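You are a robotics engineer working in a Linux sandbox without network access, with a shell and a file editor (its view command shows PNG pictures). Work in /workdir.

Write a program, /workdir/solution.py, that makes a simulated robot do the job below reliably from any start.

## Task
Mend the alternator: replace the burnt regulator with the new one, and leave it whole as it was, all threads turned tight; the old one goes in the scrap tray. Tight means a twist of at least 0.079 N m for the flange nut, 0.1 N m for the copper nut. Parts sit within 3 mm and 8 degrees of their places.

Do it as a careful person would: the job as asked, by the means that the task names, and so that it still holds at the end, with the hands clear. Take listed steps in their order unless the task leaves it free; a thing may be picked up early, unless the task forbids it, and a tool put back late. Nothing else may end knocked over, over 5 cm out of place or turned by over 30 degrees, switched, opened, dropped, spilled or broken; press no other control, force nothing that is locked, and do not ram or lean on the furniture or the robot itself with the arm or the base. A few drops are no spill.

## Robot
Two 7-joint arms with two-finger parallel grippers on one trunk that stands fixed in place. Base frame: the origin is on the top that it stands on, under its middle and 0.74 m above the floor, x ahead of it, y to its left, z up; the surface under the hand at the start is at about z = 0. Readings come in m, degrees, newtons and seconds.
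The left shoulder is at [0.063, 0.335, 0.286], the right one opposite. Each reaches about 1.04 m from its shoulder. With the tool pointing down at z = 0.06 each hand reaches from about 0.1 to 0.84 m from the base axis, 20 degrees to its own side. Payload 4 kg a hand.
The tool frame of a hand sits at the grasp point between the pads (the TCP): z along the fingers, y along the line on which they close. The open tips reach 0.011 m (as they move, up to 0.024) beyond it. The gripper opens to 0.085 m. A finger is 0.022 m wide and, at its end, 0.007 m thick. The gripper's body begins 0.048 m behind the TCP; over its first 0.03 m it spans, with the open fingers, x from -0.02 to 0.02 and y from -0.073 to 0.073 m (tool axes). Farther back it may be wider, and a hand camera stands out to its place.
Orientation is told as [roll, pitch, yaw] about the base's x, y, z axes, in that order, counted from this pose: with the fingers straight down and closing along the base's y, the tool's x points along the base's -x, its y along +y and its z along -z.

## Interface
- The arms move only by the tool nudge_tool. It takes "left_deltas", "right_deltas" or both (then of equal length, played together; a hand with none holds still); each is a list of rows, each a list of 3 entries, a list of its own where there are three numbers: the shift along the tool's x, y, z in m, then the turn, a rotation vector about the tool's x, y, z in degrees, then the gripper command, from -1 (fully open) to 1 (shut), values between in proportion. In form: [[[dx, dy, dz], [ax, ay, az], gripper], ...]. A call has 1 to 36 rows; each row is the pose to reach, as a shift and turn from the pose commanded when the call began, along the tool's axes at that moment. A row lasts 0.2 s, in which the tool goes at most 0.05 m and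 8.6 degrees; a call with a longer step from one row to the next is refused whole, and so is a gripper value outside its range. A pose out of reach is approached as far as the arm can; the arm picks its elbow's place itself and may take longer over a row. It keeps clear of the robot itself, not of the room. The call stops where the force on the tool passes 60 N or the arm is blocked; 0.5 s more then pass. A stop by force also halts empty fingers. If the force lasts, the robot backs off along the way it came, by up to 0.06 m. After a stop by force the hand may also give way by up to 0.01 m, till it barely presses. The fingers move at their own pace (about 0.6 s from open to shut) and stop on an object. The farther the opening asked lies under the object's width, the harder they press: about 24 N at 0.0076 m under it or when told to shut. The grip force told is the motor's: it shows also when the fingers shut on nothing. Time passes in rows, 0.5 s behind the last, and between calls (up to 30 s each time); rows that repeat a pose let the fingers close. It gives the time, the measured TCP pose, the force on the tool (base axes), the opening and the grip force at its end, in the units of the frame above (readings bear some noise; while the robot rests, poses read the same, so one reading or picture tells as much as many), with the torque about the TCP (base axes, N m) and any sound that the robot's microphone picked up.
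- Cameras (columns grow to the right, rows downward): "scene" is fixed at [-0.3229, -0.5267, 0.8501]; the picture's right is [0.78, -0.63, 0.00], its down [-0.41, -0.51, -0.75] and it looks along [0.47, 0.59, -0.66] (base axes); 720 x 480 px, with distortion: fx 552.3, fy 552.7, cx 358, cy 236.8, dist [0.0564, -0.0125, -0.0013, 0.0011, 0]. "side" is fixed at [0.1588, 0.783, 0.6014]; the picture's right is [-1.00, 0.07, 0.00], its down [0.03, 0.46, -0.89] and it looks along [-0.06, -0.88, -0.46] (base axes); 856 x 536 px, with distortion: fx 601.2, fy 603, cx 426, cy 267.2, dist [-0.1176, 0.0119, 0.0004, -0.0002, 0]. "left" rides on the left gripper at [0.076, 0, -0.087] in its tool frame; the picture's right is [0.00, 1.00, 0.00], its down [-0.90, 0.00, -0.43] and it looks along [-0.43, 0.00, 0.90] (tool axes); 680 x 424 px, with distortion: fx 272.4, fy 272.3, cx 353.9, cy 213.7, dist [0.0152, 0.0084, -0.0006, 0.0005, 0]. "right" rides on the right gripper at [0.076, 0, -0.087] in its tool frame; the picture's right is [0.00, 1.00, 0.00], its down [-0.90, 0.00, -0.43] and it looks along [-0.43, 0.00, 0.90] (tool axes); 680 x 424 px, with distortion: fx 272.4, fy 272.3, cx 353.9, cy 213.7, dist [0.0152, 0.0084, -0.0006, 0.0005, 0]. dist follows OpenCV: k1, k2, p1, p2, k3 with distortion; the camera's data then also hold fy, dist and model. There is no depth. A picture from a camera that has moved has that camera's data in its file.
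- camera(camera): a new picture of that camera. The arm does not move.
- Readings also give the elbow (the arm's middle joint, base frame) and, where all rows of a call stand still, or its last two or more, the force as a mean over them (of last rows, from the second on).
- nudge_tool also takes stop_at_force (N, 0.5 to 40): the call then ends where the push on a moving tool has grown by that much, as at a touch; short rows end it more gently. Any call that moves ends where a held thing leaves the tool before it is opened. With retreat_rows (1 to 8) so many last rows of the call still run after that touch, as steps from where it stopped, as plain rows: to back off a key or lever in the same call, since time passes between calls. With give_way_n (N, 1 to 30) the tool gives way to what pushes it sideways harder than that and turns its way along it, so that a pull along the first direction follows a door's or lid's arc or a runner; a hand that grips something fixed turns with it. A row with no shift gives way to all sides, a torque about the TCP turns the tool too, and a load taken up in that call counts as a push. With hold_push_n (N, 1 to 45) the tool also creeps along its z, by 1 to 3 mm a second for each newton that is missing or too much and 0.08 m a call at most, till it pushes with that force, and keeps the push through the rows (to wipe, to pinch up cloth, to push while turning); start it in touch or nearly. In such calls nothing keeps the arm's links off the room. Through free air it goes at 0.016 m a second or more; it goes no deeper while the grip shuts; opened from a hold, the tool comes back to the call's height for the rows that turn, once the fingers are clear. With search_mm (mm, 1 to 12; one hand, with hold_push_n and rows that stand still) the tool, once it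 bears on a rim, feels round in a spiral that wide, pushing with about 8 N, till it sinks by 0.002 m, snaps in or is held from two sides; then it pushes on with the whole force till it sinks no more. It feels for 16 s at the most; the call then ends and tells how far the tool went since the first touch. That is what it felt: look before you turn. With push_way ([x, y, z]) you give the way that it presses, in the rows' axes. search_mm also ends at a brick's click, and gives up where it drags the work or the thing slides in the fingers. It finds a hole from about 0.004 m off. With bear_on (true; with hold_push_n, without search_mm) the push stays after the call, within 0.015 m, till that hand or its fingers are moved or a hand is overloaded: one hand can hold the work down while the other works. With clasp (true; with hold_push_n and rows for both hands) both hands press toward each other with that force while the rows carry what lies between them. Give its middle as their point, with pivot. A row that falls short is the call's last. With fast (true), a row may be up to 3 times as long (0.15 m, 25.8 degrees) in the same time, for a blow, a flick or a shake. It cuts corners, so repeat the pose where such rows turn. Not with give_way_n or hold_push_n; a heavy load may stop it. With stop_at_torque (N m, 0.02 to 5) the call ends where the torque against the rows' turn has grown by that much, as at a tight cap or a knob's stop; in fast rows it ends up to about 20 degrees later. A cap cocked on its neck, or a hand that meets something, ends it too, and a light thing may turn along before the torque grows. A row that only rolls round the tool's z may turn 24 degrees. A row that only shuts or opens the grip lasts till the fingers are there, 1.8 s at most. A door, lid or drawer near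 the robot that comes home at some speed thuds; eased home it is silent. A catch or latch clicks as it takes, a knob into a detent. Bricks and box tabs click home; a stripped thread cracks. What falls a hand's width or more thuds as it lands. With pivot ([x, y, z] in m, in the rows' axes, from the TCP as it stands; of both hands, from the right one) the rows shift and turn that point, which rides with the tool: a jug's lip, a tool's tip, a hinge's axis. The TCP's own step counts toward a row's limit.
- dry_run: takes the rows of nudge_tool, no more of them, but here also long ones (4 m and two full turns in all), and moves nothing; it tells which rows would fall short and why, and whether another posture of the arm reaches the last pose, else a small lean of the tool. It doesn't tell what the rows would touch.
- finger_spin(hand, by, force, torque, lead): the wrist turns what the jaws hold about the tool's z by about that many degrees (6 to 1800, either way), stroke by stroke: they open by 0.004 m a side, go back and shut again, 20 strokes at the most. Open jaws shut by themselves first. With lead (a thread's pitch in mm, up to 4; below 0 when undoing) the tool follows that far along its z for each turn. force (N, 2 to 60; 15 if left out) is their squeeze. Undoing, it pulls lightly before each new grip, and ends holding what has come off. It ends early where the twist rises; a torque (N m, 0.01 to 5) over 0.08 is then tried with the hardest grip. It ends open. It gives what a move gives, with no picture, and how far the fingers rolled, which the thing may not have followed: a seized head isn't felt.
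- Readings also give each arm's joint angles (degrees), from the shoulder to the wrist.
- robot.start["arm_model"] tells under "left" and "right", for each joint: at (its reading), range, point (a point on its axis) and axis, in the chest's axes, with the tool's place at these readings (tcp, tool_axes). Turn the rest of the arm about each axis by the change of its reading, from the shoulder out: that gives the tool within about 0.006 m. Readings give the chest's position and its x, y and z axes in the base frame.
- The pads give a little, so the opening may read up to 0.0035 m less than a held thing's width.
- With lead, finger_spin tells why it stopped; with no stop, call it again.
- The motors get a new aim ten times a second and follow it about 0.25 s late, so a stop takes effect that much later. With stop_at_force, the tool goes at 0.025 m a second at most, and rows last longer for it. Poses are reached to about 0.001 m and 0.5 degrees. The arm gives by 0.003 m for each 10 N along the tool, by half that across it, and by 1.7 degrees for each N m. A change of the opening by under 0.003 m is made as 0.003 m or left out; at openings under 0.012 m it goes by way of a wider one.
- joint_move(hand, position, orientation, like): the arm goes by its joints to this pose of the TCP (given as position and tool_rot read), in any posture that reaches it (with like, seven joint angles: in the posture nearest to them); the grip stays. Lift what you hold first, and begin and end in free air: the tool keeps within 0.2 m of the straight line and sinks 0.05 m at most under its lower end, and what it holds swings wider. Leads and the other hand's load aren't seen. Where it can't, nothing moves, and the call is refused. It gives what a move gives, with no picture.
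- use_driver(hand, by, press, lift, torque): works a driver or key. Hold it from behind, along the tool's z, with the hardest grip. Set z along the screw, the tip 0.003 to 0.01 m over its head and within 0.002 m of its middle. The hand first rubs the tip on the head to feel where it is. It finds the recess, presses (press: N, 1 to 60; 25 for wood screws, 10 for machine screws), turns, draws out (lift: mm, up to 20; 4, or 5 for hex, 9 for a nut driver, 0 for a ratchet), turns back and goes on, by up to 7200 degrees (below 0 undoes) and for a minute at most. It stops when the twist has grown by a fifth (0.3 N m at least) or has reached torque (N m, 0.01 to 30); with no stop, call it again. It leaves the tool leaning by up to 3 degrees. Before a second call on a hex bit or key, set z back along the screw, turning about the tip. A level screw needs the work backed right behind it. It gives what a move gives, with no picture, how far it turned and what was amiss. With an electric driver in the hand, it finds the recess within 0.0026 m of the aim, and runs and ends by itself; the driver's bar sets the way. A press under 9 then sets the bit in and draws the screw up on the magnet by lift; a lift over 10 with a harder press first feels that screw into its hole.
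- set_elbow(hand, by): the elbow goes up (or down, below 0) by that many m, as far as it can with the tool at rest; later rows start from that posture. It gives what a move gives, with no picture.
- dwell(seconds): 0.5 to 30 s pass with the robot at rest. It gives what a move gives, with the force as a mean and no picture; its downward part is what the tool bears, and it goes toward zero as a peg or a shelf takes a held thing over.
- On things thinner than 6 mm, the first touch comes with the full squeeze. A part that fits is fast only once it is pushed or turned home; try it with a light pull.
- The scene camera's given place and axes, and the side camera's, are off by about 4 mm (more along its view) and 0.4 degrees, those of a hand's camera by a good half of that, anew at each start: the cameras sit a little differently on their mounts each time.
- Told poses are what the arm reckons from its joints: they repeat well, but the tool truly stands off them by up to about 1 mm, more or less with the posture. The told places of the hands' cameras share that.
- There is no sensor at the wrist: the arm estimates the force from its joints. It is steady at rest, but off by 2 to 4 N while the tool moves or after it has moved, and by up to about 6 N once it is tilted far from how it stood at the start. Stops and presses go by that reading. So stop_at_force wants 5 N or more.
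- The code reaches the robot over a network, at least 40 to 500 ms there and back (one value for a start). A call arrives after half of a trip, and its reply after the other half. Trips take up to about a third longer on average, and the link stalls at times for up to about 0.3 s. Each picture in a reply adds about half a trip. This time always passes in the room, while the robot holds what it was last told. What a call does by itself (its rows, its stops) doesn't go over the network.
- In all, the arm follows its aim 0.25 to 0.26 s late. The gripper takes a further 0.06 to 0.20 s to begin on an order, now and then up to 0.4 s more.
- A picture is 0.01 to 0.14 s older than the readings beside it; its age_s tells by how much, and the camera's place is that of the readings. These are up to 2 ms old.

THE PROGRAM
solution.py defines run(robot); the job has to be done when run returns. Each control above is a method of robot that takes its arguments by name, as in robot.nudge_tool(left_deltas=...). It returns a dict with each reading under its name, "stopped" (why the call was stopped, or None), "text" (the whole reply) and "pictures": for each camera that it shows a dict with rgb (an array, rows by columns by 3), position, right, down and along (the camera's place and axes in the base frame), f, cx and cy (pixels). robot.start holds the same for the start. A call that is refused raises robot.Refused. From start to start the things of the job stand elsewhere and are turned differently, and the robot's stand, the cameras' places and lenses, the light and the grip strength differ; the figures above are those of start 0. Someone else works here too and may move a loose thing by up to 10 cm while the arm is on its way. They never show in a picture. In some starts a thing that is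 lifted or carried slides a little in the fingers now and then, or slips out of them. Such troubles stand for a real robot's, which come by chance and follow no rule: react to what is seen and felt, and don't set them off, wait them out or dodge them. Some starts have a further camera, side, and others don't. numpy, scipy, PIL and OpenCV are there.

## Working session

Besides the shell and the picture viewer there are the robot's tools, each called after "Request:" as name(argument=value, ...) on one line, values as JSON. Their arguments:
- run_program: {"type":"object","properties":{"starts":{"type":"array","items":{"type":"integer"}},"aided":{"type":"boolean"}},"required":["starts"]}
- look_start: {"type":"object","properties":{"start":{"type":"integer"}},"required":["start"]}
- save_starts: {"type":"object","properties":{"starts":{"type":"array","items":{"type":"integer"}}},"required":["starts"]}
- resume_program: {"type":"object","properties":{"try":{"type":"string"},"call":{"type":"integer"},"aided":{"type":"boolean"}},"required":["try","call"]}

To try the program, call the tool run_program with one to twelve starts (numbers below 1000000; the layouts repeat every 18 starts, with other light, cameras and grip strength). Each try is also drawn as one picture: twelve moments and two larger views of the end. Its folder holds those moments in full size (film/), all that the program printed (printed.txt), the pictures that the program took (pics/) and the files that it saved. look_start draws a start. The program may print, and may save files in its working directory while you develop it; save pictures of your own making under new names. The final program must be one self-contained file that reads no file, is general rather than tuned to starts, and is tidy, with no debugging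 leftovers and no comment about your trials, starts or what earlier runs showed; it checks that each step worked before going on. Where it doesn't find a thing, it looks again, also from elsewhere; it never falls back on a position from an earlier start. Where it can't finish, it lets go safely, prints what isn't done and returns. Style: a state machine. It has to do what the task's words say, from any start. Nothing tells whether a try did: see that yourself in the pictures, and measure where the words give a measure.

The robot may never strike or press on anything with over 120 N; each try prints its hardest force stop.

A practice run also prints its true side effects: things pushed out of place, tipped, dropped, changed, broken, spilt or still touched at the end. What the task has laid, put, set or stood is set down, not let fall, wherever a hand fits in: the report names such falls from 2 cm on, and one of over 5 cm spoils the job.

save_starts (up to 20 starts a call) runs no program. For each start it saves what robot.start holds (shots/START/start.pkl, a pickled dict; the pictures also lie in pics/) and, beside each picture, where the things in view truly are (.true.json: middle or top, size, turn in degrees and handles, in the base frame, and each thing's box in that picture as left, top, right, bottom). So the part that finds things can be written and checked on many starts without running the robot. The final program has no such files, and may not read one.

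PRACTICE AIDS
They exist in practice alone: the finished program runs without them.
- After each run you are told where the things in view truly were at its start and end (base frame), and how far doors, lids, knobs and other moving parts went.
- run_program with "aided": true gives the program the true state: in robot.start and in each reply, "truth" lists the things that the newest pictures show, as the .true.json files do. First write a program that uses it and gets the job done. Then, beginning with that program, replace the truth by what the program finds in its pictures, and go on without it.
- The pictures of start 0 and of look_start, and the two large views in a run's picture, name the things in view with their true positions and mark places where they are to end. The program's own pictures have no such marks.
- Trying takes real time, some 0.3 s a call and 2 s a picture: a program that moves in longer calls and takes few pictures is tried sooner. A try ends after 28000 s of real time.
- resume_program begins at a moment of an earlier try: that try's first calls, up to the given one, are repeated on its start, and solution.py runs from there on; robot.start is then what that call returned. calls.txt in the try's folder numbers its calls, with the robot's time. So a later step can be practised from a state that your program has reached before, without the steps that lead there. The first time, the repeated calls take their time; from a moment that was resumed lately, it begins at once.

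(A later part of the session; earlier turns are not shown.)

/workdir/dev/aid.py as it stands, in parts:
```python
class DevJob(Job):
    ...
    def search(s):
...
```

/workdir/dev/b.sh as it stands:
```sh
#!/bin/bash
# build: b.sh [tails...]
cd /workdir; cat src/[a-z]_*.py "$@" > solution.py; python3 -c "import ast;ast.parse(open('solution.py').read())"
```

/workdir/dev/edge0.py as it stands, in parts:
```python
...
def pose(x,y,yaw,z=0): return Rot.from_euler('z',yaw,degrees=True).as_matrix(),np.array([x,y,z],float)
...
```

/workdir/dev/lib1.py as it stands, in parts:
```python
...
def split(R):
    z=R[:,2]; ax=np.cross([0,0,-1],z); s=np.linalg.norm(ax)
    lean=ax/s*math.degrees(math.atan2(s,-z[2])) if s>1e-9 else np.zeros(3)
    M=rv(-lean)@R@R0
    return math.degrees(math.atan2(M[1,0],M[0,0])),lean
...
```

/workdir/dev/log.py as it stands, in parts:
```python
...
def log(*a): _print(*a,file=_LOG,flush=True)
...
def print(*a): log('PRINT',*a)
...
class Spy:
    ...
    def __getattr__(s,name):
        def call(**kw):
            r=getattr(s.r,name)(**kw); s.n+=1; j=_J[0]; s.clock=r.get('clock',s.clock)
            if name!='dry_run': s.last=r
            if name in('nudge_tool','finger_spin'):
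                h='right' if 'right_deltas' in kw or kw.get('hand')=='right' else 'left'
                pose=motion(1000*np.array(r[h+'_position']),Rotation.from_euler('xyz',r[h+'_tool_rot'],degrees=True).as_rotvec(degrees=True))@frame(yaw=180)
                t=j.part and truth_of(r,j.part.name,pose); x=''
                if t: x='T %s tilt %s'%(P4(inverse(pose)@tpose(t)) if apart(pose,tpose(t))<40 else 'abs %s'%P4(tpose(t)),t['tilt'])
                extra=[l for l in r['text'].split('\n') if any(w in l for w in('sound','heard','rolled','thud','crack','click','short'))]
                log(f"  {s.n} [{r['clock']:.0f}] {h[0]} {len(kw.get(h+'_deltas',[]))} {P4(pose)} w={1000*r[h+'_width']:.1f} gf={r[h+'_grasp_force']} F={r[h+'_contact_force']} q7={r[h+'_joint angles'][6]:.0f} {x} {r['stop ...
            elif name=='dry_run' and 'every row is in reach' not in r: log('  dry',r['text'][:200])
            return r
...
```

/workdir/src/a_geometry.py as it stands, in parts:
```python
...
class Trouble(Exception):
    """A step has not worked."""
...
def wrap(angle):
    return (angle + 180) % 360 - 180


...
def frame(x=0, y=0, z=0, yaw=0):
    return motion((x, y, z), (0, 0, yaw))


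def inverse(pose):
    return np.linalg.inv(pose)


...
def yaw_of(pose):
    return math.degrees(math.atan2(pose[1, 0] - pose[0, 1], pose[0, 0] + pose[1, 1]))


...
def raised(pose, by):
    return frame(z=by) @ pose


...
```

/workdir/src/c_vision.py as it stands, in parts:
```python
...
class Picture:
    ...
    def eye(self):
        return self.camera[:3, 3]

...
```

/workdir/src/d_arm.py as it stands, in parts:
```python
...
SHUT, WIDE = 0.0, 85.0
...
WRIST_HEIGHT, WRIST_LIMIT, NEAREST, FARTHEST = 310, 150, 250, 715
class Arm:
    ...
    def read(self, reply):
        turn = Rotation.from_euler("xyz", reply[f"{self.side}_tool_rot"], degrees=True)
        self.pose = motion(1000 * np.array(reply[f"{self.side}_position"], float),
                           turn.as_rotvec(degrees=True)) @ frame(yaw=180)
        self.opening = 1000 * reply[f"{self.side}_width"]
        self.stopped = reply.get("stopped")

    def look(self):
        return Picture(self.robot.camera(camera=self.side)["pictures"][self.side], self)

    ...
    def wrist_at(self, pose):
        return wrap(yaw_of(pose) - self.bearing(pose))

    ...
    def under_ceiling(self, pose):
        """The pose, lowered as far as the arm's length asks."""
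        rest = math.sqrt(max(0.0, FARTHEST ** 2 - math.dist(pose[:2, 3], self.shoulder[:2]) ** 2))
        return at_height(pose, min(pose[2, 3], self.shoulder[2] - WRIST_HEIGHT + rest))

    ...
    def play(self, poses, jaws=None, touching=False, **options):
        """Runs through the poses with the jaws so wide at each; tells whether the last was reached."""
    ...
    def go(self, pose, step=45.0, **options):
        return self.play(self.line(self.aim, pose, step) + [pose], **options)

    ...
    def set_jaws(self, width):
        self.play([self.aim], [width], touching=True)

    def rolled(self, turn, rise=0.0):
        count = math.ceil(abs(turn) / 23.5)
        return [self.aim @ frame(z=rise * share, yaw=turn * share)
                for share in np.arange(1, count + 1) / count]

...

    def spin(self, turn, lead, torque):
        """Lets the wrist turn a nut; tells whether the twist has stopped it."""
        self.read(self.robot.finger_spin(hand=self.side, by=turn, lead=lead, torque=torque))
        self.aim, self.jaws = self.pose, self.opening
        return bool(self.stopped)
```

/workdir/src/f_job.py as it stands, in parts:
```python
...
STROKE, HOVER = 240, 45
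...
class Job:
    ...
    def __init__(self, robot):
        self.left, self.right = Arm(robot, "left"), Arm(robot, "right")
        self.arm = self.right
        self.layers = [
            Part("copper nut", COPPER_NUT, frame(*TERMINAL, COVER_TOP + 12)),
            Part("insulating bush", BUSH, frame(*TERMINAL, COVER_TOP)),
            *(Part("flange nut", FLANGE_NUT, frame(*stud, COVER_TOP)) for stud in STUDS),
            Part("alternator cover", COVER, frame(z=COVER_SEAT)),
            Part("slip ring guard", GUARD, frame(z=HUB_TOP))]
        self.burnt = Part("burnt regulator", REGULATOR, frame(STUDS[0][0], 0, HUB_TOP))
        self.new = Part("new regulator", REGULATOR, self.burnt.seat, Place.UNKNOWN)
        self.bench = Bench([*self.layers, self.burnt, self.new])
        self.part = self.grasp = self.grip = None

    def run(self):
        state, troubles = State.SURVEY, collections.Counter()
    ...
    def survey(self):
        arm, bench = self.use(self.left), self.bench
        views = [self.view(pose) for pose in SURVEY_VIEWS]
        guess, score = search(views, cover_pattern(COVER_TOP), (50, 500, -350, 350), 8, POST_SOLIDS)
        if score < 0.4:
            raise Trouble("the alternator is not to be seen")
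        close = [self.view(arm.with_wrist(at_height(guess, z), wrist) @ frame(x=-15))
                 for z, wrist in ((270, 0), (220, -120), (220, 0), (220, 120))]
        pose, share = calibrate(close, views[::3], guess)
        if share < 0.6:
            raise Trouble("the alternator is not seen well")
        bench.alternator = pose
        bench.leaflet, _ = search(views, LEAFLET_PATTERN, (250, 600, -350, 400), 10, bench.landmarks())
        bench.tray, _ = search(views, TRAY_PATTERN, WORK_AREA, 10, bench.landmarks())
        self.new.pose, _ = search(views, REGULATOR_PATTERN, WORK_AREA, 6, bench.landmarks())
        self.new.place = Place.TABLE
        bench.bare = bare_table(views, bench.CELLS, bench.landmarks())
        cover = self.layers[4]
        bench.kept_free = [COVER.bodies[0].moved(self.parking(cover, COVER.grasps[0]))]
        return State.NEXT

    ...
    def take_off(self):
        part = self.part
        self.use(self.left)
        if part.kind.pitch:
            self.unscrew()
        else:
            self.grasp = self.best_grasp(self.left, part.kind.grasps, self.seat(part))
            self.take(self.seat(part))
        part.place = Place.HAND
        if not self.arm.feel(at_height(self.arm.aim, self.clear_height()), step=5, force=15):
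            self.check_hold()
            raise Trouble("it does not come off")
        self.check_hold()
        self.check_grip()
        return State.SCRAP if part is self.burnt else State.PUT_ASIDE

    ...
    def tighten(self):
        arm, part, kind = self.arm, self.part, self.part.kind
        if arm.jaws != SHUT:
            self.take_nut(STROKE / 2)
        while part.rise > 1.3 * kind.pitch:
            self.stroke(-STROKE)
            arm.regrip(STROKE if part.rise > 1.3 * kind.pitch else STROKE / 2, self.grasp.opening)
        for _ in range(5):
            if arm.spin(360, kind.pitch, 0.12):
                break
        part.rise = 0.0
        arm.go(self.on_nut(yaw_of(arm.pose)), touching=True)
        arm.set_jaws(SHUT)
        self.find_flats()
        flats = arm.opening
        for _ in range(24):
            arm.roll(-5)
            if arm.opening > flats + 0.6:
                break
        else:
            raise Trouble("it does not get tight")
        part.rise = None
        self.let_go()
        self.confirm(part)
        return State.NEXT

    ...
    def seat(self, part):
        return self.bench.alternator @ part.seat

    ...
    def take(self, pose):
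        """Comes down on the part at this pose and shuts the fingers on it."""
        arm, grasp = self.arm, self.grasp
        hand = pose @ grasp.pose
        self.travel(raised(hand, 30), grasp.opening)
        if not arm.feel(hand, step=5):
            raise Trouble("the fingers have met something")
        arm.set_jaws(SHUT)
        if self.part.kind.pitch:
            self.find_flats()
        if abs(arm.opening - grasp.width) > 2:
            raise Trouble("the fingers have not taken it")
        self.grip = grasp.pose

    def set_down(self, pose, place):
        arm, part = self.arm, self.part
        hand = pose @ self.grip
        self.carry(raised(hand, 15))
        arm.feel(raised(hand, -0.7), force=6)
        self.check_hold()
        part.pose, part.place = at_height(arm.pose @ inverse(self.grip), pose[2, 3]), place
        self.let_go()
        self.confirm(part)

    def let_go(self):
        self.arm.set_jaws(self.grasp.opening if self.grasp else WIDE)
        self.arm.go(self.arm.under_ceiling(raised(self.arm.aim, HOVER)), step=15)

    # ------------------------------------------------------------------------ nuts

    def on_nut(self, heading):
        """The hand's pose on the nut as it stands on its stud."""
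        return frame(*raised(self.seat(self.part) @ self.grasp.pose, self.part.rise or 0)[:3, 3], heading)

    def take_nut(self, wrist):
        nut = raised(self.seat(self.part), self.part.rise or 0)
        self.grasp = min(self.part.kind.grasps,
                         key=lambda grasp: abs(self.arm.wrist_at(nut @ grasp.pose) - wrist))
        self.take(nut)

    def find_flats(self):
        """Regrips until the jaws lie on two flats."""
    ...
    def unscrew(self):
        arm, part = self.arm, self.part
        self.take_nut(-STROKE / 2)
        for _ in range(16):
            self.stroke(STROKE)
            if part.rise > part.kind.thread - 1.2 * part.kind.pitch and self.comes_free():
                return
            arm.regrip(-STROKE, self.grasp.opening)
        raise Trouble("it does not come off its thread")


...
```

```bash
cd /workdir; cat > dev/felt.py <<'E'
import re,sys,glob,numpy as np
np.set_printoptions(precision=2,suppress=True)
for run in sorted(glob.glob(sys.argv[1])):
    L=open(run+'/log.txt').read().split('STATE '); sv=[l for l in L if l.startswith('SURVEY')][-1]; alt=np.array(re.search(r'\nSURVEY \[(.*?)\]',sv)[1].split(),float); out=[]
    for b in L:
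        if not re.match(r'(TAKE_OFF|TIGHTEN) \w+ nut',b): continue
        R=[]
        for m in re.finditer(r' l (\d+) \[(.*?)\] w=(\S+) gf=(\S+)',b):
            p=np.array(m[2].split(),float)
            if int(m[1])>=8 and float(m[4])>10: R.append(p)
        R=np.array(R)
        if len(R)<6: continue
        h=np.radians(R[:,3]); n=np.c_[-np.sin(h),np.cos(h)]; s,res=np.linalg.lstsq(n,(n*R[:,:2]).sum(1),rcond=None)[:2]
        a=np.radians(alt[3]); S=np.array([(34.6,30),(-26.4,39.9),(-26.4,-39.9)])@np.array([[np.cos(a),np.sin(a)],[-np.sin(a),np.cos(a)]])+alt[:2]; k=np.linalg.norm(S-s,axis=1).argmin()
        out.append(f"{b[:3]}{k} {s-S[k]} {np.sqrt(res[0]/len(R)):.1f}")
    print(run[-6:],(alt[:2]+5)%10-5,*out,sep=' | ')
E
python3 dev/felt.py 'runs/015*'; awk '/STATE TAKE_OFF copper/{p=1} /STATE PUT_ASIDE copper/{if(p)exit} p' runs/015_start52/log.txt | cut -c1-130 | sed 's/  */ /g'
```

```text
tart38 | [0.4 1.2] | TAK0 [-0.28 -0.6 ] 0.1 | TAK1 [-0.27 -0.86] 0.1 | TAK2 [ 0.47 -0.46] 0.1 | TIG2 [ 0.11 -0.61] 0.1
tart52 | [1.1 1.6] | TAK0 [-0.69 -0.74] 0.1 | TAK1 [-0.28 -0.59] 0.1 | TAK2 [-0.87 -0.82] 0.1 | TIG2 [-0.71 -1.03] 0.2
STATE TAKE_OFF copper nut call 26 t 43 cpu 11
 28 [61] l 36 [185.1 101.3 229.7 150. ] w=27.0 gf=0.1 F=[-0.5, -1.1, -0.8] q7=149 T [ -0.5 1.3 -56.7 -150. ] tilt 0 
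 29 [63] l 2 [185.5 101.3 229.8 150.2] w=27.0 gf=0.1 F=[-0.2, -1.2, -1.2] q7=149 T [ -0.1 1.5 -56.8 -150.2] tilt 0 
 30 [65] l 8 [185.5 101.3 199.7 150.2] w=26.2 gf=0.0 F=[1.4, -0.2, 0.1] q7=149 T [ -0.2 1.4 -26.7 -150.2] tilt 0 
 31 [66] l 1 [185.4 100.8 199.9 150.1] w=12.9 gf=40.9 F=[-0.4, -2.1, 0.1] q7=149 T [ -0. 0.9 -26.9 -150.1] tilt 0 
 32 [72] l 11 [184.9 100.9 200.7 30.1] w=12.9 gf=40.4 F=[-3.7, -2.5, -0.4] q7=-91 T [ -0.3 -0.8 -26.7 -150.1] tilt 0 
 33 [78] l 13 [185.2 101.1 200.2 150.2] w=12.9 gf=40.8 F=[-1.0, -4.1, 1.8] q7=93 T [ -0.5 0.9 -26.2 89.8] tilt 0 
 34 [82] l 11 [185.6 101.4 200.7 30.2] w=12.9 gf=40.7 F=[0.9, -0.9, -0.7] q7=-91 T [ -1.2 -0.9 -25.7 89.8] tilt 0 
 35 [87] l 13 [185.1 100.6 201. 149.9] w=12.9 gf=40.6 F=[-1.0, -2.8, -0.3] q7=88 T [ -0.2 0.6 -26. -29.9] tilt 0 
 36 [92] l 11 [185.4 101.2 201.7 30.1] w=12.9 gf=40.8 F=[-1.6, -1.5, -0.2] q7=-91 T [ -0.8 -0.7 -26.7 -30.1] tilt 0 
 37 [97] l 13 [185.6 100.5 201.8 149.9] w=12.9 gf=41.2 F=[0.1, -3.3, -0.9] q7=90 T [ 0.3 0.6 -26.8 -149.9] tilt 0 
 38 [101] l 11 [185. 101. 202.7 30.1] w=12.9 gf=41.1 F=[-0.6, -2.4, 0.1] q7=-91 T [ -0.4 -0.8 -26.7 -150.1] tilt 0 
 39 [107] l 13 [185.6 100.4 202.3 149.9] w=12.9 gf=40.8 F=[0.7, -3.7, -1.4] q7=88 T [ 0.2 0.6 -26.3 90.1] tilt 0 
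 40 [111] l 11 [185.1 100.8 203.1 30. ] w=12.9 gf=40.5 F=[-0.7, -3.4, -0.9] q7=-91 T [ -0.3 -0.6 -26.1 90. ] tilt 0 
 41 [116] l 13 [185.7 100.5 204. 150.1] w=12.9 gf=41.0 F=[-1.0, -1.4, 0.1] q7=89 T [ 0.4 0.7 -27. -30.1] tilt 0 
 42 [121] l 11 [185. 101.1 204.9 30.4] w=12.9 gf=40.9 F=[-2.4, -2.2, 0.4] q7=-92 T [ -0.4 -0.9 -26.9 -30.4] tilt 0 
 43 [127] l 13 [185.1 101.1 204.9 149.9] w=12.9 gf=40.9 F=[-1.7, -1.5, -0.5] q7=116 T [ -0.4 0.9 -26.9 -149.9] tilt 0 
 44 [131] l 11 [185.4 101.1 205.6 30. ] w=12.9 gf=41.1 F=[-3.4, -1.9, -0.5] q7=-91 T [ -0.8 -0.8 -26.6 -150. ] tilt 0 
 45 [138] l 13 [185.7 100.6 205.1 149.9] w=12.9 gf=40.4 F=[-0.7, -1.9, -0.6] q7=119 T [ 0.3 0.6 -26.1 90.1] tilt 0 
 46 [142] l 11 [184.8 100.8 205.6 30.1] w=12.9 gf=41.2 F=[0.2, -1.2, -0.3] q7=-92 T [ -0.1 -0.7 -25.6 89.9] tilt 0 
 47 [143] l 2 [184.8 100.8 205.6 30.1] w=12.9 gf=40.6 F=[1.1, -3.0, -8.6] q7=-92 T [ -0.1 -0.7 -25.6 89.9] tilt 0 
 48 [145] l 2 [184.8 100.8 205.6 30.1] w=12.9 gf=41.2 F=[0.1, -1.2, -0.5] q7=-92 T [ -0.1 -0.7 -25.6 89.9] tilt 0 
 49 [150] l 13 [185.6 100.4 206.6 150.1] w=12.9 gf=40.9 F=[-1.0, -1.7, 1.6] q7=83 T [ 0.4 0.6 -26.6 -30.1] tilt 0 
 50 [154] l 11 [185.1 100.9 207.3 30.4] w=12.9 gf=40.9 F=[-2.4, -3.0, -0.3] q7=-92 T [ -0.4 -0.6 -27.3 -30.4] tilt 0 
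 51 [156] l 2 [185.1 100.9 207.3 30.4] w=12.9 gf=40.9 F=[-1.3, -4.0, -5.7] q7=-92 T [ -0.4 -0.6 -27.3 -30.4] tilt 0 
 52 [157] l 2 [185.1 100.9 207.3 30.4] w=12.9 gf=41.5 F=[-2.0, -2.7, -0.3] q7=-92 T [ -0.4 -0.6 -27.3 -30.4] tilt 0 
 53 [162] l 13 [185.7 100.4 206.5 150.3] w=12.9 gf=40.6 F=[0.9, -3.3, 0.6] q7=83 T [ 0.5 0.5 -26.5 -150.3] tilt 0 
 54 [166] l 11 [185.3 101.2 207.9 30.7] w=12.9 gf=40.8 F=[-2.8, -0.6, -0.4] q7=-92 T [ -0.7 -0.7 -26.9 -149.7] tilt 1 
 55 [168] l 2 [185.6 101.5 209.9 30.7] w=12.9 gf=41.0 F=[-2.4, -0.7, -1.8] q7=-92 T [ -1.1 -0.8 -25.9 -149.7] tilt 1 
 56 [169] l 3 [185.5 101.6 219.2 30.2] w=12.9 gf=40.7 F=[0.5, -0.3, -1.3] q7=-91 T [ 0.2 -0.7 -26.2 -150.2] tilt 1 
 57 pic
 truth copper nut [ 186. 101. 193. -120.] 1 [0.193, 0.202] exp [ 185.5 101.5 192.7 -119.8]
```

```bash
cd /workdir; python3 - <<'E'
s=open('/workdir/src/d_arm.py').read()
s=s.replace('''        self.stopped = reply.get("stopped")
''','''        self.stopped = reply.get("stopped")
        last_joint = -self.sign * reply[f"{self.side}_joint angles"][6]
        self.wrist = last_joint + wrap(self.wrist_at(self.pose) - last_joint)
''')
a=s.index("    def rolled("); b=s.index("    def spin(")
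s=s[:a]+'''    @staticmethod
    def rolled(start, turn, rise=0.0):
        count = max(1, math.ceil(abs(turn) / 23.5))
        return [start @ frame(z=rise * share, yaw=turn * share)
                for share in np.arange(1, count + 1) / count]

    def roll(self, turn, rise=0.0):
        return self.play(self.rolled(self.aim, turn, rise), touching=True)

    def regrip(self, turn, opening, at=None):
        """Opens, goes to a pose close by if one is given, rolls and shuts again."""
        poses = [self.aim] if at is None else [self.aim, at]
        poses += self.rolled(poses[-1], turn)
        return self.play(poses + poses[-1:], [opening] * len(poses) + [SHUT], touching=True)

'''+s[b:]
open('/workdir/src/d_arm.py','w').write(s)

s=open('/workdir/src/f_job.py').read()
s=s.replace("((270, 0), (220, -120), (220, 0), (220, 120))","((270, 0), (220, 120), (220, 0), (220, -120))")
s=s.replace("        self.part = self.grasp = self.grip = None\n","        self.part = self.grasp = self.grip = None\n        self.felt = []\n")
s=s.replace('''            arm.regrip(STROKE if part.rise > 1.3 * kind.pitch else STROKE / 2, self.grasp.opening)
''','''            self.regrip_nut(STROKE if part.rise > 1.3 * kind.pitch else STROKE / 2)
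''')
s=s.replace('''        arm.go(self.on_nut(yaw_of(arm.pose)), touching=True)
        arm.set_jaws(SHUT)
        self.find_flats()
''','''        self.regrip_nut(60 * round(1 - arm.wrist / 60))
        self.find_flats()
''')
s=s.replace('''        self.grip = grasp.pose

    def set_down''','''        self.note_grip(pose)

    def note_grip(self, pose):
        """Notes how the part at this pose sits in the fingers, which have centred it between them."""
        x, _, z = (inverse(pose @ self.grasp.pose) @ self.arm.pose)[:3, 3]
        self.grip = self.grasp.pose @ frame(x, 0, z)

    def set_down''')
s=s.replace('''        self.arm.go(self.arm.under_ceiling(raised(self.arm.aim, HOVER)), step=15)
''','''        self.arm.go(self.arm.under_ceiling(raised(self.arm.aim, HOVER)), step=15)
        if abs(self.arm.wrist) > WRIST_LIMIT + 5:
            self.arm.roll(math.copysign(WRIST_LIMIT, self.arm.wrist) - self.arm.wrist)
''')
a=s.index("    def on_nut("); b=s.index("    def take_nut(")
s=s[:a]+'''    def nut_pose(self):
        return raised(self.seat(self.part), self.part.rise or 0)

    def regrip_nut(self, turn):
        place = (self.nut_pose() @ self.grasp.pose)[:3, 3]
        if not self.arm.regrip(turn, self.grasp.opening, frame(*place, yaw_of(self.arm.aim))):
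            raise Trouble(f"the wrist has been stopped ({self.arm.stopped})")

    def feel_stud(self):
        """Mends the alternator's place by where the jaws are drawn when they hold a nut on its stud."""
        across = self.arm.pose[:2, 1]
        self.felt.append((across, across @ (self.arm.pose[:2, 3] - self.bench.alternator[:2, :2] @ self.part.seat[:2, 3])))
        ways, places = map(np.array, zip(*self.felt))
        alternator = self.bench.alternator
        alternator[:2, 3] += np.linalg.solve(ways.T @ ways + 0.5 * np.eye(2), ways.T @ (places - ways @ alternator[:2, 3]))

'''+s[b:]
s=s.replace("        nut = raised(self.seat(self.part), self.part.rise or 0)\n","        nut = self.nut_pose()\n")
s=s.replace('''                return
            arm.regrip(-STROKE, self.grasp.opening)
''','''                return
            self.feel_stud()
            self.regrip_nut(-STROKE)
            self.feel_stud()
''')
s=s.replace('''        self.take_nut(-STROKE / 2)
''','''        self.take_nut(-STROKE / 2)
        self.grip = self.grasp.pose
''')
s=s.replace("        arm, part = self.arm, self.part\n        self.take_nut(-STROKE","        part = self.part\n        self.take_nut(-STROKE")
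open('/workdir/src/f_job.py','w').write(s)
s=open('/workdir/dev/log.py').read()
s=s.replace("q7={r[h+'_joint angles'][6]:.0f}","Tz={r[h+'_torque'][2]} q7={r[h+'_joint angles'][6]:.0f}")
open('/workdir/dev/log.py','w').write(s)
E
cat > dev/sum.sh <<'E'
#!/bin/bash
# sum.sh NNN : notable events of each try
for r in /workdir/runs/$1_*; do echo "== ${r##*_} gf=$(grep -o 'gf=[0-9.]*' $r/log.txt | cut -c4- | sort -n | tail -1) $(grep '^END' $r/log.txt)"; awk '/^STATE/{s=$0} /^(PRINT|MOVED|SEARCH|Traceback|[A-Za-z]*Error|NOTE)|thud|crack|left the|slip.* out/{if($0!~/is mended/)print "  " substr(s,7,45) " :: " substr($0,1,170)}' $r/log.txt | head -${2:-6}; done
E
chmod +x dev/sum.sh; dev/b.sh dev/log.py dev/aid.py
```

```text
(no output)
```

Request:
run_program(starts=[37,39,40,42,44,45,46,47,49,50,51,53], aided=true)

```text
start 37: the program ran to its end; ended at 6 s after 2 calls; force stops 0; side effects: none; picture: runs/016_start37/film.png
truly, at the start (base frame, m): new regulator middle [0.085, -0.047, 0.012], turned 88.0 degrees; alternator cover middle [0.2, 0.12, 0.153], turned -90.0 degrees; insulating bush middle [0.235, 0.15, 0.167], turned -90.0 degrees; flange nut middle [0.174, 0.16, 0.165], turned -90.0 degrees; flange nut middle [0.174, 0.08, 0.165], turned -90.0 degrees; copper nut middle [0.235, 0.15, 0.177], turned -90.0 degrees; burnt regulator middle [0.167, 0.12, 0.146], turned -90.0 degrees; scrap top [0.235, -0.103, 0.004], turned -80.0 degrees; alternator leaflet middle [0.458, 0.04, 0.133], turned -80.0 degrees; bearing cap middle [0.435, -0.21, 0.01], turned -92.0 degrees
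truly, at the end (base frame, m): new regulator middle [0.085, -0.047, 0.012], turned 88.0 degrees; alternator cover middle [0.2, 0.12, 0.153], turned -90.0 degrees; insulating bush middle [0.235, 0.15, 0.167], turned -90.0 degrees; flange nut middle [0.174, 0.16, 0.165], turned -90.0 degrees; flange nut middle [0.174, 0.08, 0.165], turned -90.0 degrees; copper nut middle [0.235, 0.15, 0.177], turned -90.0 degrees; burnt regulator middle [0.167, 0.12, 0.146], turned -90.0 degrees; scrap top [0.235, -0.103, 0.004], turned -80.0 degrees; clear lid middle [0.24, -0.445, 0.032], turned -90.0 degrees; fuse board leaflet middle [0.474, -0.7, 0.133], turned -90.0 degrees; black relay middle [0.105, -0.51, 0.026], turned -90.0 degrees; grey relay middle [0.105, -0.45, 0.026], turned -90.0 degrees
end SURVEY None 6

start 39: the program ran to its end; ended at 1024 s after 380 calls; force stops 0; side effects: none; picture: runs/016_start39/film.png
truly, at the start (base frame, m): new regulator middle [0.029, -0.14, 0.012], turned 155.0 degrees; alternator cover middle [0.2, 0.12, 0.153], turned -90.0 degrees; insulating bush middle [0.235, 0.15, 0.167], turned -90.0 degrees; flange nut middle [0.174, 0.16, 0.165], turned -90.0 degrees; flange nut middle [0.174, 0.08, 0.165], turned -90.0 degrees; copper nut middle [0.235, 0.15, 0.177], turned -90.0 degrees; burnt regulator middle [0.167, 0.12, 0.146], turned -90.0 degrees; scrap top [0.237, -0.096, 0.004], turned -100.0 degrees; alternator leaflet middle [0.462, 0.085, 0.133], turned -80.0 degrees
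truly, at the end (base frame, m): new regulator middle [0.168, 0.12, 0.146], turned -90.0 degrees; alternator cover middle [0.201, 0.12, 0.153], turned -90.0 degrees; insulating bush middle [0.235, 0.15, 0.167], turned -91.0 degrees; flange nut middle [0.174, 0.16, 0.165], turned 115.0 degrees; flange nut middle [0.174, 0.08, 0.165], turned 162.0 degrees; copper nut middle [0.235, 0.15, 0.177], turned 115.0 degrees; burnt regulator middle [0.239, -0.099, 0.016], turned -129.0 degrees; scrap top [0.237, -0.096, 0.004], turned -100.0 degrees; alternator leaflet middle [0.462, 0.085, 0.133], turned -80.0 degrees; clear lid middle [0.24, -0.445, 0.032], turned -90.0 degrees; scrap tray middle [0.237, -0.096, 0.015], turned -100.0 degrees; fuse board leaflet middle [0.474, -0.7, 0.133], turned -90.0 degrees; black relay middle [0.105, -0.51, 0.026], turned -90.0 degrees; grey relay middle [0.105, -0.45, 0.026], turned -90.0 degrees
end INSPECT copper nut 1024

start 40: the program ran to its end; ended at 1228 s after 627 calls; force stops 0; side effects: al cover is still touched; picture: runs/016_start40/film.png
truly, at the start (base frame, m): new regulator middle [0.053, -0.154, 0.012], turned 113.0 degrees; alternator cover middle [0.2, 0.12, 0.153], turned -90.0 degrees; insulating bush middle [0.235, 0.15, 0.167], turned -90.0 degrees; flange nut middle [0.174, 0.16, 0.165], turned -90.0 degrees; flange nut middle [0.174, 0.08, 0.165], turned -90.0 degrees; copper nut middle [0.235, 0.15, 0.177], turned -90.0 degrees; burnt regulator middle [0.167, 0.12, 0.146], turned -90.0 degrees; scrap top [0.186, -0.1, 0.004], turned -90.0 degrees; alternator leaflet middle [0.435, 0.202, 0.133], turned -91.0 degrees; bearing cap middle [0.435, -0.21, 0.01], turned -92.0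 degrees
truly, at the end (base frame, m): new regulator middle [0.167, 0.12, 0.146], turned -90.0 degrees; slip ring guard middle [0.198, 0.12, 0.146], turned -91.0 degrees; alternator cover middle [0.199, 0.124, 0.217], turned -83.0 degrees; insulating bush middle [0.296, -0.036, 0.006], turned -103.0 degrees; flange nut middle [0.3, -0.209, 0.004], turned 0.0 degrees; flange nut middle [0.171, -0.231, 0.004], turned 45.0 degrees; copper nut middle [0.465, -0.088, 0.005], turned 16.0 degrees; burnt regulator middle [0.187, -0.099, 0.016], turned -180.0 degrees; scrap top [0.186, -0.1, 0.004], turned -90.0 degrees; alternator leaflet middle [0.435, 0.202, 0.133], turned -91.0 degrees; scrap tray middle [0.186, -0.1, 0.015], turned -90.0 degrees; clear lid middle [0.24, -0.445, 0.032], turned -90.0 degrees; fuse board leaflet middle [0.474, -0.7, 0.133], turned -90.0 degrees; black relay middle [0.105, -0.51, 0.026], turned -90.0 degrees; grey relay middle [0.105, -0.45, 0.026], turned -90.0 degrees
end FIT alternator cover 1228

start 42: the program ran to its end; ended at 210 s after 105 calls; force stops 0; side effects: none; picture: runs/016_start42/film.png
truly, at the start (base frame, m): new regulator middle [0.085, -0.112, 0.012], turned -59.0 degrees; slip ring guard middle [0.198, 0.02, 0.146], turned -90.0 degrees; alternator cover middle [0.2, 0.02, 0.153], turned -90.0 degrees; insulating bush middle [0.235, 0.05, 0.167], turned -90.0 degrees; flange nut middle [0.174, 0.06, 0.165], turned -90.0 degrees; flange nut middle [0.174, -0.02, 0.165], turned -90.0 degrees; copper nut middle [0.235, 0.05, 0.177], turned -90.0 degrees; burnt regulator middle [0.167, 0.02, 0.146], turned -90.0 degrees; scrap top [0.23, -0.198, 0.004], turned -89.0 degrees; alternator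 leaflet middle [0.452, 0.077, 0.133], turned -99.0 degrees; scrap tray middle [0.23, -0.198, 0.015], turned -89.0 degrees
truly, at the end (base frame, m): new regulator middle [0.085, -0.112, 0.012], turned -59.0 degrees; slip ring guard middle [0.198, 0.02, 0.146], turned -90.0 degrees; alternator cover middle [0.2, 0.02, 0.153], turned -90.0 degrees; insulating bush middle [0.235, 0.05, 0.167], turned -90.0 degrees; flange nut middle [0.174, 0.06, 0.165], turned -90.0 degrees; flange nut middle [0.174, -0.02, 0.165], turned -90.0 degrees; copper nut middle [0.276, 0.18, 0.005], turned 30.0 degrees; burnt regulator middle [0.167, 0.02, 0.146], turned -90.0 degrees; scrap top [0.23, -0.198, 0.004], turned -89.0 degrees; alternator leaflet middle [0.452, 0.077, 0.133], turned -99.0 degrees; scrap tray middle [0.23, -0.198, 0.015], turned -89.0 degrees; clear lid middle [0.24, -0.545, 0.032], turned -90.0 degrees; grey relay middle [0.105, -0.55, 0.026], turned -90.0 degrees; black relay middle [0.105, -0.61, 0.026], turned -90.0 degrees
end TAKE_OFF insulating bush 210

start 44: the program ran to its end; ended at 1029 s after 378 calls; force stops 0; side effects: none; picture: runs/016_start44/film.png
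truly, at the start (base frame, m): new regulator middle [0.141, -0.024, 0.012], turned 104.0 degrees; alternator cover middle [0.2, 0.12, 0.153], turned -90.0 degrees; insulating bush middle [0.235, 0.15, 0.167], turned -90.0 degrees; flange nut middle [0.174, 0.16, 0.165], turned -90.0 degrees; flange nut middle [0.174, 0.08, 0.165], turned -90.0 degrees; copper nut middle [0.235, 0.15, 0.177], turned -90.0 degrees; burnt regulator middle [0.167, 0.12, 0.146], turned -90.0 degrees; scrap top [0.277, -0.13, 0.004], turned -77.0 degrees; alternator leaflet middle [0.49, 0.134, 0.133], turned -90.0 degrees; bearing cap middle [0.435, -0.21, 0.01], turned -92.0 degrees; scrap tray middle [0.277, -0.13, 0.015], turned -77.0 degrees
truly, at the end (base frame, m): new regulator middle [0.168, 0.12, 0.146], turned -90.0 degrees; alternator cover middle [0.201, 0.12, 0.153], turned -90.0 degrees; insulating bush middle [0.235, 0.15, 0.167], turned -91.0 degrees; flange nut middle [0.174, 0.16, 0.165], turned 115.0 degrees; flange nut middle [0.174, 0.08, 0.165], turned 165.0 degrees; copper nut middle [0.235, 0.15, 0.177], turned 117.0 degrees; burnt regulator middle [0.279, -0.128, 0.016], turned -166.0 degrees; scrap top [0.277, -0.13, 0.004], turned -77.0 degrees; alternator leaflet middle [0.49, 0.134, 0.133], turned -90.0 degrees; clear lid middle [0.24, -0.445, 0.032], turned -90.0 degrees; fuse board leaflet middle [0.474, -0.7, 0.133], turned -90.0 degrees; black relay middle [0.105, -0.51, 0.026], turned -90.0 degrees; scrap tray middle [0.277, -0.13, 0.015], turned -77.0 degrees; grey relay middle [0.105, -0.45, 0.026], turned -90.0 degrees
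end INSPECT copper nut 1029

start 45: the program ran to its end; ended at 993 s after 374 calls; force stops 0; side effects: none; picture: runs/016_start45/film.png
truly, at the start (base frame, m): new regulator middle [0.002, -0.124, 0.012], turned -96.0 degrees; alternator cover middle [0.15, 0.07, 0.153], turned -90.0 degrees; insulating bush middle [0.185, 0.1, 0.167], turned -90.0 degrees; flange nut middle [0.124, 0.11, 0.165], turned -90.0 degrees; flange nut middle [0.124, 0.03, 0.165], turned -90.0 degrees; copper nut middle [0.185, 0.1, 0.177], turned -90.0 degrees; burnt regulator middle [0.117, 0.07, 0.146], turned -90.0 degrees; scrap top [0.142, -0.148, 0.004], turned -73.0 degrees; alternator leaflet middle [0.383, 0.103, 0.133], turned -101.0 degrees; bearing cap middle [0.385, -0.26, 0.01], turned -92.0 degrees
truly, at the end (base frame, m): new regulator middle [0.117, 0.07, 0.146], turned -90.0 degrees; alternator cover middle [0.15, 0.07, 0.153], turned -91.0 degrees; insulating bush middle [0.185, 0.1, 0.167], turned -91.0 degrees; flange nut middle [0.124, 0.11, 0.165], turned 165.0 degrees; flange nut middle [0.124, 0.03, 0.165], turned 159.0 degrees; copper nut middle [0.185, 0.1, 0.177], turned 169.0 degrees; burnt regulator middle [0.14, -0.147, 0.016], turned -162.0 degrees; scrap top [0.142, -0.148, 0.004], turned -73.0 degrees; alternator leaflet middle [0.383, 0.103, 0.133], turned -101.0 degrees; clear lid middle [0.19, -0.495, 0.032], turned -90.0 degrees; scrap tray middle [0.142, -0.148, 0.015], turned -73.0 degrees; fuse board leaflet middle [0.424, -0.75, 0.133], turned -90.0 degrees
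end INSPECT copper nut 993

start 46: the program ran to its end; ended at 7 s after 2 calls; force stops 0; side effects: none; picture: runs/016_start46/film.png
truly, at the start (base frame, m): new regulator middle [0.063, -0.105, 0.012], turned 20.0 degrees; slip ring guard middle [0.198, 0.12, 0.146], turned -90.0 degrees; alternator cover middle [0.2, 0.12, 0.153], turned -90.0 degrees; insulating bush middle [0.235, 0.15, 0.167], turned -90.0 degrees; flange nut middle [0.174, 0.16, 0.165], turned -90.0 degrees; flange nut middle [0.174, 0.08, 0.165], turned -90.0 degrees; copper nut middle [0.235, 0.15, 0.177], turned -90.0 degrees; burnt regulator middle [0.167, 0.12, 0.146], turned -90.0 degrees; scrap top [0.219, -0.135, 0.004], turned -96.0 degrees; alternator leaflet middle [0.436, 0.085, 0.133], turned -83.0 degrees; bearing cap middle [0.435, -0.21, 0.01], turned -92.0 degrees
truly, at the end (base frame, m): new regulator middle [0.063, -0.105, 0.012], turned 20.0 degrees; slip ring guard middle [0.198, 0.12, 0.146], turned -90.0 degrees; alternator cover middle [0.2, 0.12, 0.153], turned -90.0 degrees; insulating bush middle [0.235, 0.15, 0.167], turned -90.0 degrees; flange nut middle [0.174, 0.16, 0.165], turned -90.0 degrees; flange nut middle [0.174, 0.08, 0.165], turned -90.0 degrees; copper nut middle [0.235, 0.15, 0.177], turned -90.0 degrees; burnt regulator middle [0.167, 0.12, 0.146], turned -90.0 degrees; scrap top [0.219, -0.135, 0.004], turned -96.0 degrees; alternator leaflet middle [0.436, 0.085, 0.133], turned -83.0 degrees; clear lid middle [0.24, -0.445, 0.032], turned -90.0 degrees; fuse board leaflet middle [0.474, -0.7, 0.133], turned -90.0 degrees; black relay middle [0.105, -0.51, 0.026], turned -90.0 degrees; grey relay middle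 [0.105, -0.45, 0.026], turned -90.0 degrees
end SURVEY None 6

start 47: the program ran to its end; ended at 1098 s after 398 calls; force stops 0; side effects: none; picture: runs/016_start47/film.png
truly, at the start (base frame, m): new regulator middle [0.056, -0.185, 0.012], turned 74.0 degrees; alternator cover middle [0.2, 0.12, 0.153], turned -90.0 degrees; insulating bush middle [0.235, 0.15, 0.167], turned -90.0 degrees; flange nut middle [0.174, 0.16, 0.165], turned -90.0 degrees; flange nut middle [0.174, 0.08, 0.165], turned -90.0 degrees; copper nut middle [0.235, 0.15, 0.177], turned -90.0 degrees; burnt regulator middle [0.167, 0.12, 0.146], turned -90.0 degrees; scrap top [0.186, -0.11, 0.004], turned -90.0 degrees; alternator leaflet middle [0.459, 0.135, 0.133], turned -82.0 degrees; bearing cap middle [0.435, -0.21, 0.01], turned -92.0 degrees; scrap tray middle [0.186, -0.11, 0.015], turned -90.0 degrees
truly, at the end (base frame, m): new regulator middle [0.167, 0.12, 0.146], turned -90.0 degrees; alternator cover middle [0.201, 0.119, 0.153], turned -90.0 degrees; insulating bush middle [0.235, 0.15, 0.167], turned -92.0 degrees; flange nut middle [0.174, 0.16, 0.165], turned 117.0 degrees; flange nut middle [0.174, 0.08, 0.165], turned 106.0 degrees; copper nut middle [0.235, 0.15, 0.177], turned 119.0 degrees; burnt regulator middle [0.185, -0.11, 0.016], turned -180.0 degrees; scrap top [0.186, -0.11, 0.004], turned -90.0 degrees; alternator leaflet middle [0.459, 0.135, 0.133], turned -82.0 degrees; clear lid middle [0.24, -0.445, 0.032], turned -90.0 degrees; fuse board leaflet middle [0.474, -0.7, 0.133], turned -90.0 degrees; scrap tray middle [0.186, -0.11, 0.015], turned -90.0 degrees; black relay middle [0.105, -0.51, 0.026], turned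 -90.0 degrees; grey relay middle [0.105, -0.45, 0.026], turned -90.0 degrees
end INSPECT copper nut 1098

start 49: the program ran to its end; ended at 1007 s after 384 calls; force stops 0; side effects: none; picture: runs/016_start49/film.png
truly, at the start (base frame, m): new regulator middle [0.11, -0.121, 0.012], turned -138.0 degrees; slip ring guard middle [0.198, 0.07, 0.146], turned -90.0 degrees; alternator cover middle [0.2, 0.07, 0.153], turned -90.0 degrees; insulating bush middle [0.235, 0.1, 0.167], turned -90.0 degrees; flange nut middle [0.174, 0.11, 0.165], turned -90.0 degrees; flange nut middle [0.174, 0.03, 0.165], turned -90.0 degrees; copper nut middle [0.235, 0.1, 0.177], turned -90.0 degrees; burnt regulator middle [0.167, 0.07, 0.146], turned -90.0 degrees; scrap top [0.289, -0.16, 0.004], turned -92.0 degrees; alternator leaflet middle [0.491, 0.019, 0.133], turned -86.0 degrees; scrap tray middle [0.289, -0.16, 0.015], turned -92.0 degrees; bearing cap middle [0.435, -0.26, 0.01], turned -92.0 degrees
truly, at the end (base frame, m): new regulator middle [0.167, 0.07, 0.146], turned -90.0 degrees; slip ring guard middle [0.198, 0.07, 0.146], turned -90.0 degrees; alternator cover middle [0.201, 0.07, 0.153], turned -90.0 degrees; insulating bush middle [0.235, 0.1, 0.167], turned -83.0 degrees; flange nut middle [0.174, 0.11, 0.165], turned 173.0 degrees; flange nut middle [0.174, 0.03, 0.165], turned 164.0 degrees; copper nut middle [0.235, 0.1, 0.177], turned 113.0 degrees; burnt regulator middle [0.29, -0.157, 0.016], turned 179.0 degrees; scrap top [0.289, -0.16, 0.004], turned -92.0 degrees; clear lid middle [0.24, -0.495, 0.032], turned -90.0 degrees; alternator leaflet middle [0.491, 0.019, 0.133], turned -86.0 degrees; scrap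 tray middle [0.289, -0.16, 0.015], turned -92.0 degrees; grey relay middle [0.105, -0.5, 0.026], turned -90.0 degrees; black relay middle [0.105, -0.56, 0.026], turned -90.0 degrees; fuse board leaflet middle [0.474, -0.75, 0.133], turned -90.0 degrees
end INSPECT copper nut 1007

start 50: the program ran to its end; ended at 955 s after 373 calls; force stops 0; side effects: none; picture: runs/016_start50/film.png
truly, at the start (base frame, m): new regulator middle [0.101, -0.202, 0.012], turned -121.0 degrees; alternator cover middle [0.15, 0.12, 0.153], turned -90.0 degrees; insulating bush middle [0.185, 0.15, 0.167], turned -90.0 degrees; flange nut middle [0.124, 0.16, 0.165], turned -90.0 degrees; flange nut middle [0.124, 0.08, 0.165], turned -90.0 degrees; copper nut middle [0.185, 0.15, 0.177], turned -90.0 degrees; burnt regulator middle [0.117, 0.12, 0.146], turned -90.0 degrees; scrap top [0.189, -0.06, 0.004], turned -4.0 degrees; alternator leaflet middle [0.46, 0.119, 0.133], turned -85.0 degrees
truly, at the end (base frame, m): new regulator middle [0.118, 0.12, 0.146], turned -90.0 degrees; alternator cover middle [0.15, 0.12, 0.153], turned -90.0 degrees; insulating bush middle [0.185, 0.15, 0.167], turned -84.0 degrees; flange nut middle [0.124, 0.16, 0.165], turned 169.0 degrees; flange nut middle [0.124, 0.08, 0.165], turned 161.0 degrees; copper nut middle [0.185, 0.15, 0.177], turned 114.0 degrees; burnt regulator middle [0.187, -0.059, 0.016], turned -168.0 degrees; scrap top [0.189, -0.06, 0.004], turned -4.0 degrees; scrap tray middle [0.189, -0.06, 0.015], turned -4.0 degrees; fuse board leaflet middle [0.424, -0.7, 0.133], turned -90.0 degrees; alternator leaflet middle [0.46, 0.119, 0.133], turned -85.0 degrees; clear lid middle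 [0.19, -0.445, 0.032], turned -90.0 degrees
end INSPECT copper nut 954

start 51: the program ran to its end; ended at 7 s after 2 calls; force stops 0; side effects: none; picture: runs/016_start51/film.png
truly, at the start (base frame, m): new regulator middle [0.084, -0.097, 0.012], turned -74.0 degrees; alternator cover middle [0.2, 0.12, 0.153], turned -90.0 degrees; insulating bush middle [0.235, 0.15, 0.167], turned -90.0 degrees; flange nut middle [0.174, 0.16, 0.165], turned -90.0 degrees; flange nut middle [0.174, 0.08, 0.165], turned -90.0 degrees; copper nut middle [0.235, 0.15, 0.177], turned -90.0 degrees; burnt regulator middle [0.167, 0.12, 0.146], turned -90.0 degrees; scrap top [0.234, -0.102, 0.004], turned -125.0 degrees; alternator leaflet middle [0.453, 0.245, 0.133], turned -88.0 degrees; scrap tray middle [0.234, -0.102, 0.015], turned -125.0 degrees; bearing cap middle [0.435, -0.21, 0.01], turned -92.0 degrees
truly, at the end (base frame, m): new regulator middle [0.084, -0.097, 0.012], turned -74.0 degrees; alternator cover middle [0.2, 0.12, 0.153], turned -90.0 degrees; insulating bush middle [0.235, 0.15, 0.167], turned -90.0 degrees; flange nut middle [0.174, 0.16, 0.165], turned -90.0 degrees; flange nut middle [0.174, 0.08, 0.165], turned -90.0 degrees; copper nut middle [0.235, 0.15, 0.177], turned -90.0 degrees; burnt regulator middle [0.167, 0.12, 0.146], turned -90.0 degrees; scrap top [0.234, -0.102, 0.004], turned -125.0 degrees; alternator leaflet middle [0.453, 0.245, 0.133], turned -88.0 degrees; clear lid middle [0.24, -0.445, 0.032], turned -90.0 degrees; fuse board leaflet middle [0.474, -0.7, 0.133], turned -90.0 degrees; black relay middle [0.105, -0.51, 0.026], turned -90.0 degrees; grey relay middle [0.105, -0.45, 0.026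], turned -90.0 degrees
end SURVEY None 7

start 53: the program ran to its end; ended at 939 s after 383 calls; force stops 0; side effects: none; picture: runs/016_start53/film.png
truly, at the start (base frame, m): new regulator middle [0.05, -0.12, 0.012], turned -113.0 degrees; alternator cover middle [0.2, 0.02, 0.153], turned -90.0 degrees; insulating bush middle [0.235, 0.05, 0.167], turned -90.0 degrees; flange nut middle [0.174, 0.06, 0.165], turned -90.0 degrees; flange nut middle [0.174, -0.02, 0.165], turned -90.0 degrees; copper nut middle [0.235, 0.05, 0.177], turned -90.0 degrees; burnt regulator middle [0.167, 0.02, 0.146], turned -90.0 degrees; scrap top [0.196, -0.183, 0.004], turned -173.0 degrees; alternator leaflet middle [0.45, -0.021, 0.133], turned -74.0 degrees
truly, at the end (base frame, m): new regulator middle [0.168, 0.02, 0.146], turned -90.0 degrees; slip ring guard middle [0.197, 0.02, 0.146], turned -90.0 degrees; alternator cover middle [0.2, 0.02, 0.153], turned -90.0 degrees; insulating bush middle [0.234, 0.05, 0.167], turned -87.0 degrees; flange nut middle [0.174, 0.06, 0.165], turned 170.0 degrees; flange nut middle [0.174, -0.02, 0.165], turned 164.0 degrees; copper nut middle [0.235, 0.05, 0.177], turned 112.0 degrees; burnt regulator middle [0.195, -0.182, 0.016], turned -159.0 degrees; scrap top [0.196, -0.183, 0.004], turned -173.0 degrees; alternator leaflet middle [0.45, -0.021, 0.133], turned -74.0 degrees; clear lid middle [0.24, -0.545, 0.032], turned -90.0 degrees; scrap tray middle [0.196, -0.183, 0.015], turned -173.0 degrees; grey relay middle [0.105, -0.55, 0.026], turned -90.0 degrees; black relay middle [0.105, -0.61, 0.026], turned -90.0 degrees
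end INSPECT copper nut 939
```

```bash
cd /workdir; dev/sum.sh 016 4; python3 dev/felt.py 'runs/016*' | cut -c1-190; grep -h "^  [0-9]" runs/016_start37/log.txt | cut -c1-150; grep -h "^  [0-9]" runs/016_start42/log.txt | tail -3| cut -c1-150;  grep -m2 dry runs/016_start42/log.txt
```

```text
== start37 gf=0.1 END t 6.3
  SURVEY None call 0 t 0 cpu 1 :: PRINT survey: there is no clear way for the arm
  SURVEY None call 2 t 6 cpu 1 :: PRINT survey: there is no clear way for the arm
  SURVEY None call 2 t 6 cpu 1 :: PRINT survey: there is no clear way for the arm
  SURVEY None call 2 t 6 cpu 1 :: PRINT survey: there is no clear way for the arm
== start39 gf=41.6 END t 1023.7
== start40 gf=40.6 END t 1227.9
  FIT alternator cover call 228 t 555 cpu 17 :: PRINT alternator cover: it does not go on
  FIT alternator cover call 274 t 634 cpu 18 :: PRINT alternator cover: it does not go on
  FIT alternator cover call 320 t 712 cpu 18 :: PRINT alternator cover: it does not go on
  FIT alternator cover call 366 t 790 cpu 19 :: PRINT alternator cover: it does not go on
== start42 gf=38.4 END t 210.3
  TAKE_OFF insulating bush call 62 t 163 cpu 13 :: PRINT insulating bush: the fingers have met something
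  TAKE_OFF insulating bush call 67 t 171 cpu 13 :: PRINT insulating bush: the fingers have met something
  TAKE_OFF insulating bush call 72 t 176 cpu 13 :: PRINT insulating bush: the fingers have met something
  TAKE_OFF insulating bush call 77 t 181 cpu 13 :: PRINT insulating bush: the fingers have met something
== start44 gf=42.7 END t 1029.0
== start45 gf=26.7 END t 993.1
== start46 gf=0.1 END t 6.4
  SURVEY None call 0 t 0 cpu 0 :: PRINT survey: there is no clear way for the arm
  SURVEY None call 2 t 6 cpu 1 :: PRINT survey: there is no clear way for the arm
  SURVEY None call 2 t 6 cpu 1 :: PRINT survey: there is no clear way for the arm
  SURVEY None call 2 t 6 cpu 1 :: PRINT survey: there is no clear way for the arm
== start47 gf=36.6 END t 1097.8
  TAKE_OFF burnt regulator call 170 t 501 cpu 1 ::   175 [513] l 11 [154.3 119.8 204.3  -0.1] w=20.0 gf=2.9 F=[0.4, -2.5, -0.1] Tz=0.06 q7=-11 T [ 20.   -0.  -70.3   0.1] tilt 0 stopped in row 10 (left hand): the held thi
  TAKE_OFF burnt regulator call 170 t 501 cpu 1 :: PRINT burnt regulator: it has slipped out of the fingers
  SEARCH burnt regulator call 177 t 516 cpu 16 :: SEARCH [{'name': 'burnt regulator', 'centre': [0.168, 0.12, 0.146], 'size': [0.093, 0.046, 0.024], 'yaw': -90.0, 'tilt': 0, 'foot_top_z': [0.134, 0.158]}]
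== start49 gf=35.0 END t 1006.7
== start50 gf=27.8 END t 954.5
== start51 gf=0.1 END t 6.6
  SURVEY None call 0 t 0 cpu 0 :: PRINT survey: there is no clear way for the arm
  SURVEY None call 2 t 7 cpu 1 :: PRINT survey: there is no clear way for the arm
  SURVEY None call 2 t 7 cpu 1 :: PRINT survey: there is no clear way for the arm
  SURVEY None call 2 t 7 cpu 1 :: PRINT survey: there is no clear way for the arm
== start53 gf=28.5 END t 938.7
  2 [6] r 28 [ 299.6 -519.9  420.    -3.6] w=85.1 gf=0.1 F=[0.0, 0.4, -0.9] Tz=-0.08 q7=34   
  102 [207] l 4 [236.7  49.2 254.8 -59.8] w=35.2 gf=0.1 F=[-2.2, -1.1, 0.0] Tz=0.02 q7=-37 T [ -2.4  -1.6 -93.8  59.8] tilt 0  
  104 [209] l 4 [234.9  50.  216.7 -60.2] w=35.2 gf=0.0 F=[-1.5, 0.6, 0.3] Tz=-0.04 q7=-40 T [  0.1   0.5 -55.7  60.2] tilt 0  
  105 [210] l 7 [236.7  49.8 208.2 -59.8] w=35.2 gf=0.1 F=[-1.4, -0.6, 0.6] Tz=-0.02 q7=-41 T [ -1.4  -1.2 -47.2  59.8] tilt 0  ['left hand out of reaTraceback (most recent call last):
  File "/workdir/dev/felt.py", line 4, in <module>
    L=open(run+'/log.txt').read().split('STATE '); sv=[l for l in L if l.startswith('SURVEY')][-1]; alt=np.array(re.search(r'\nSURVEY \[(.*?)\]',sv)[1].split(),float); out=[]
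                                                                                                                 ~~~~~~~~~~~~~~~~~~~~~~~~~~~~~~~~~~~^^^
TypeError: 'NoneType' object is not subscriptable
```

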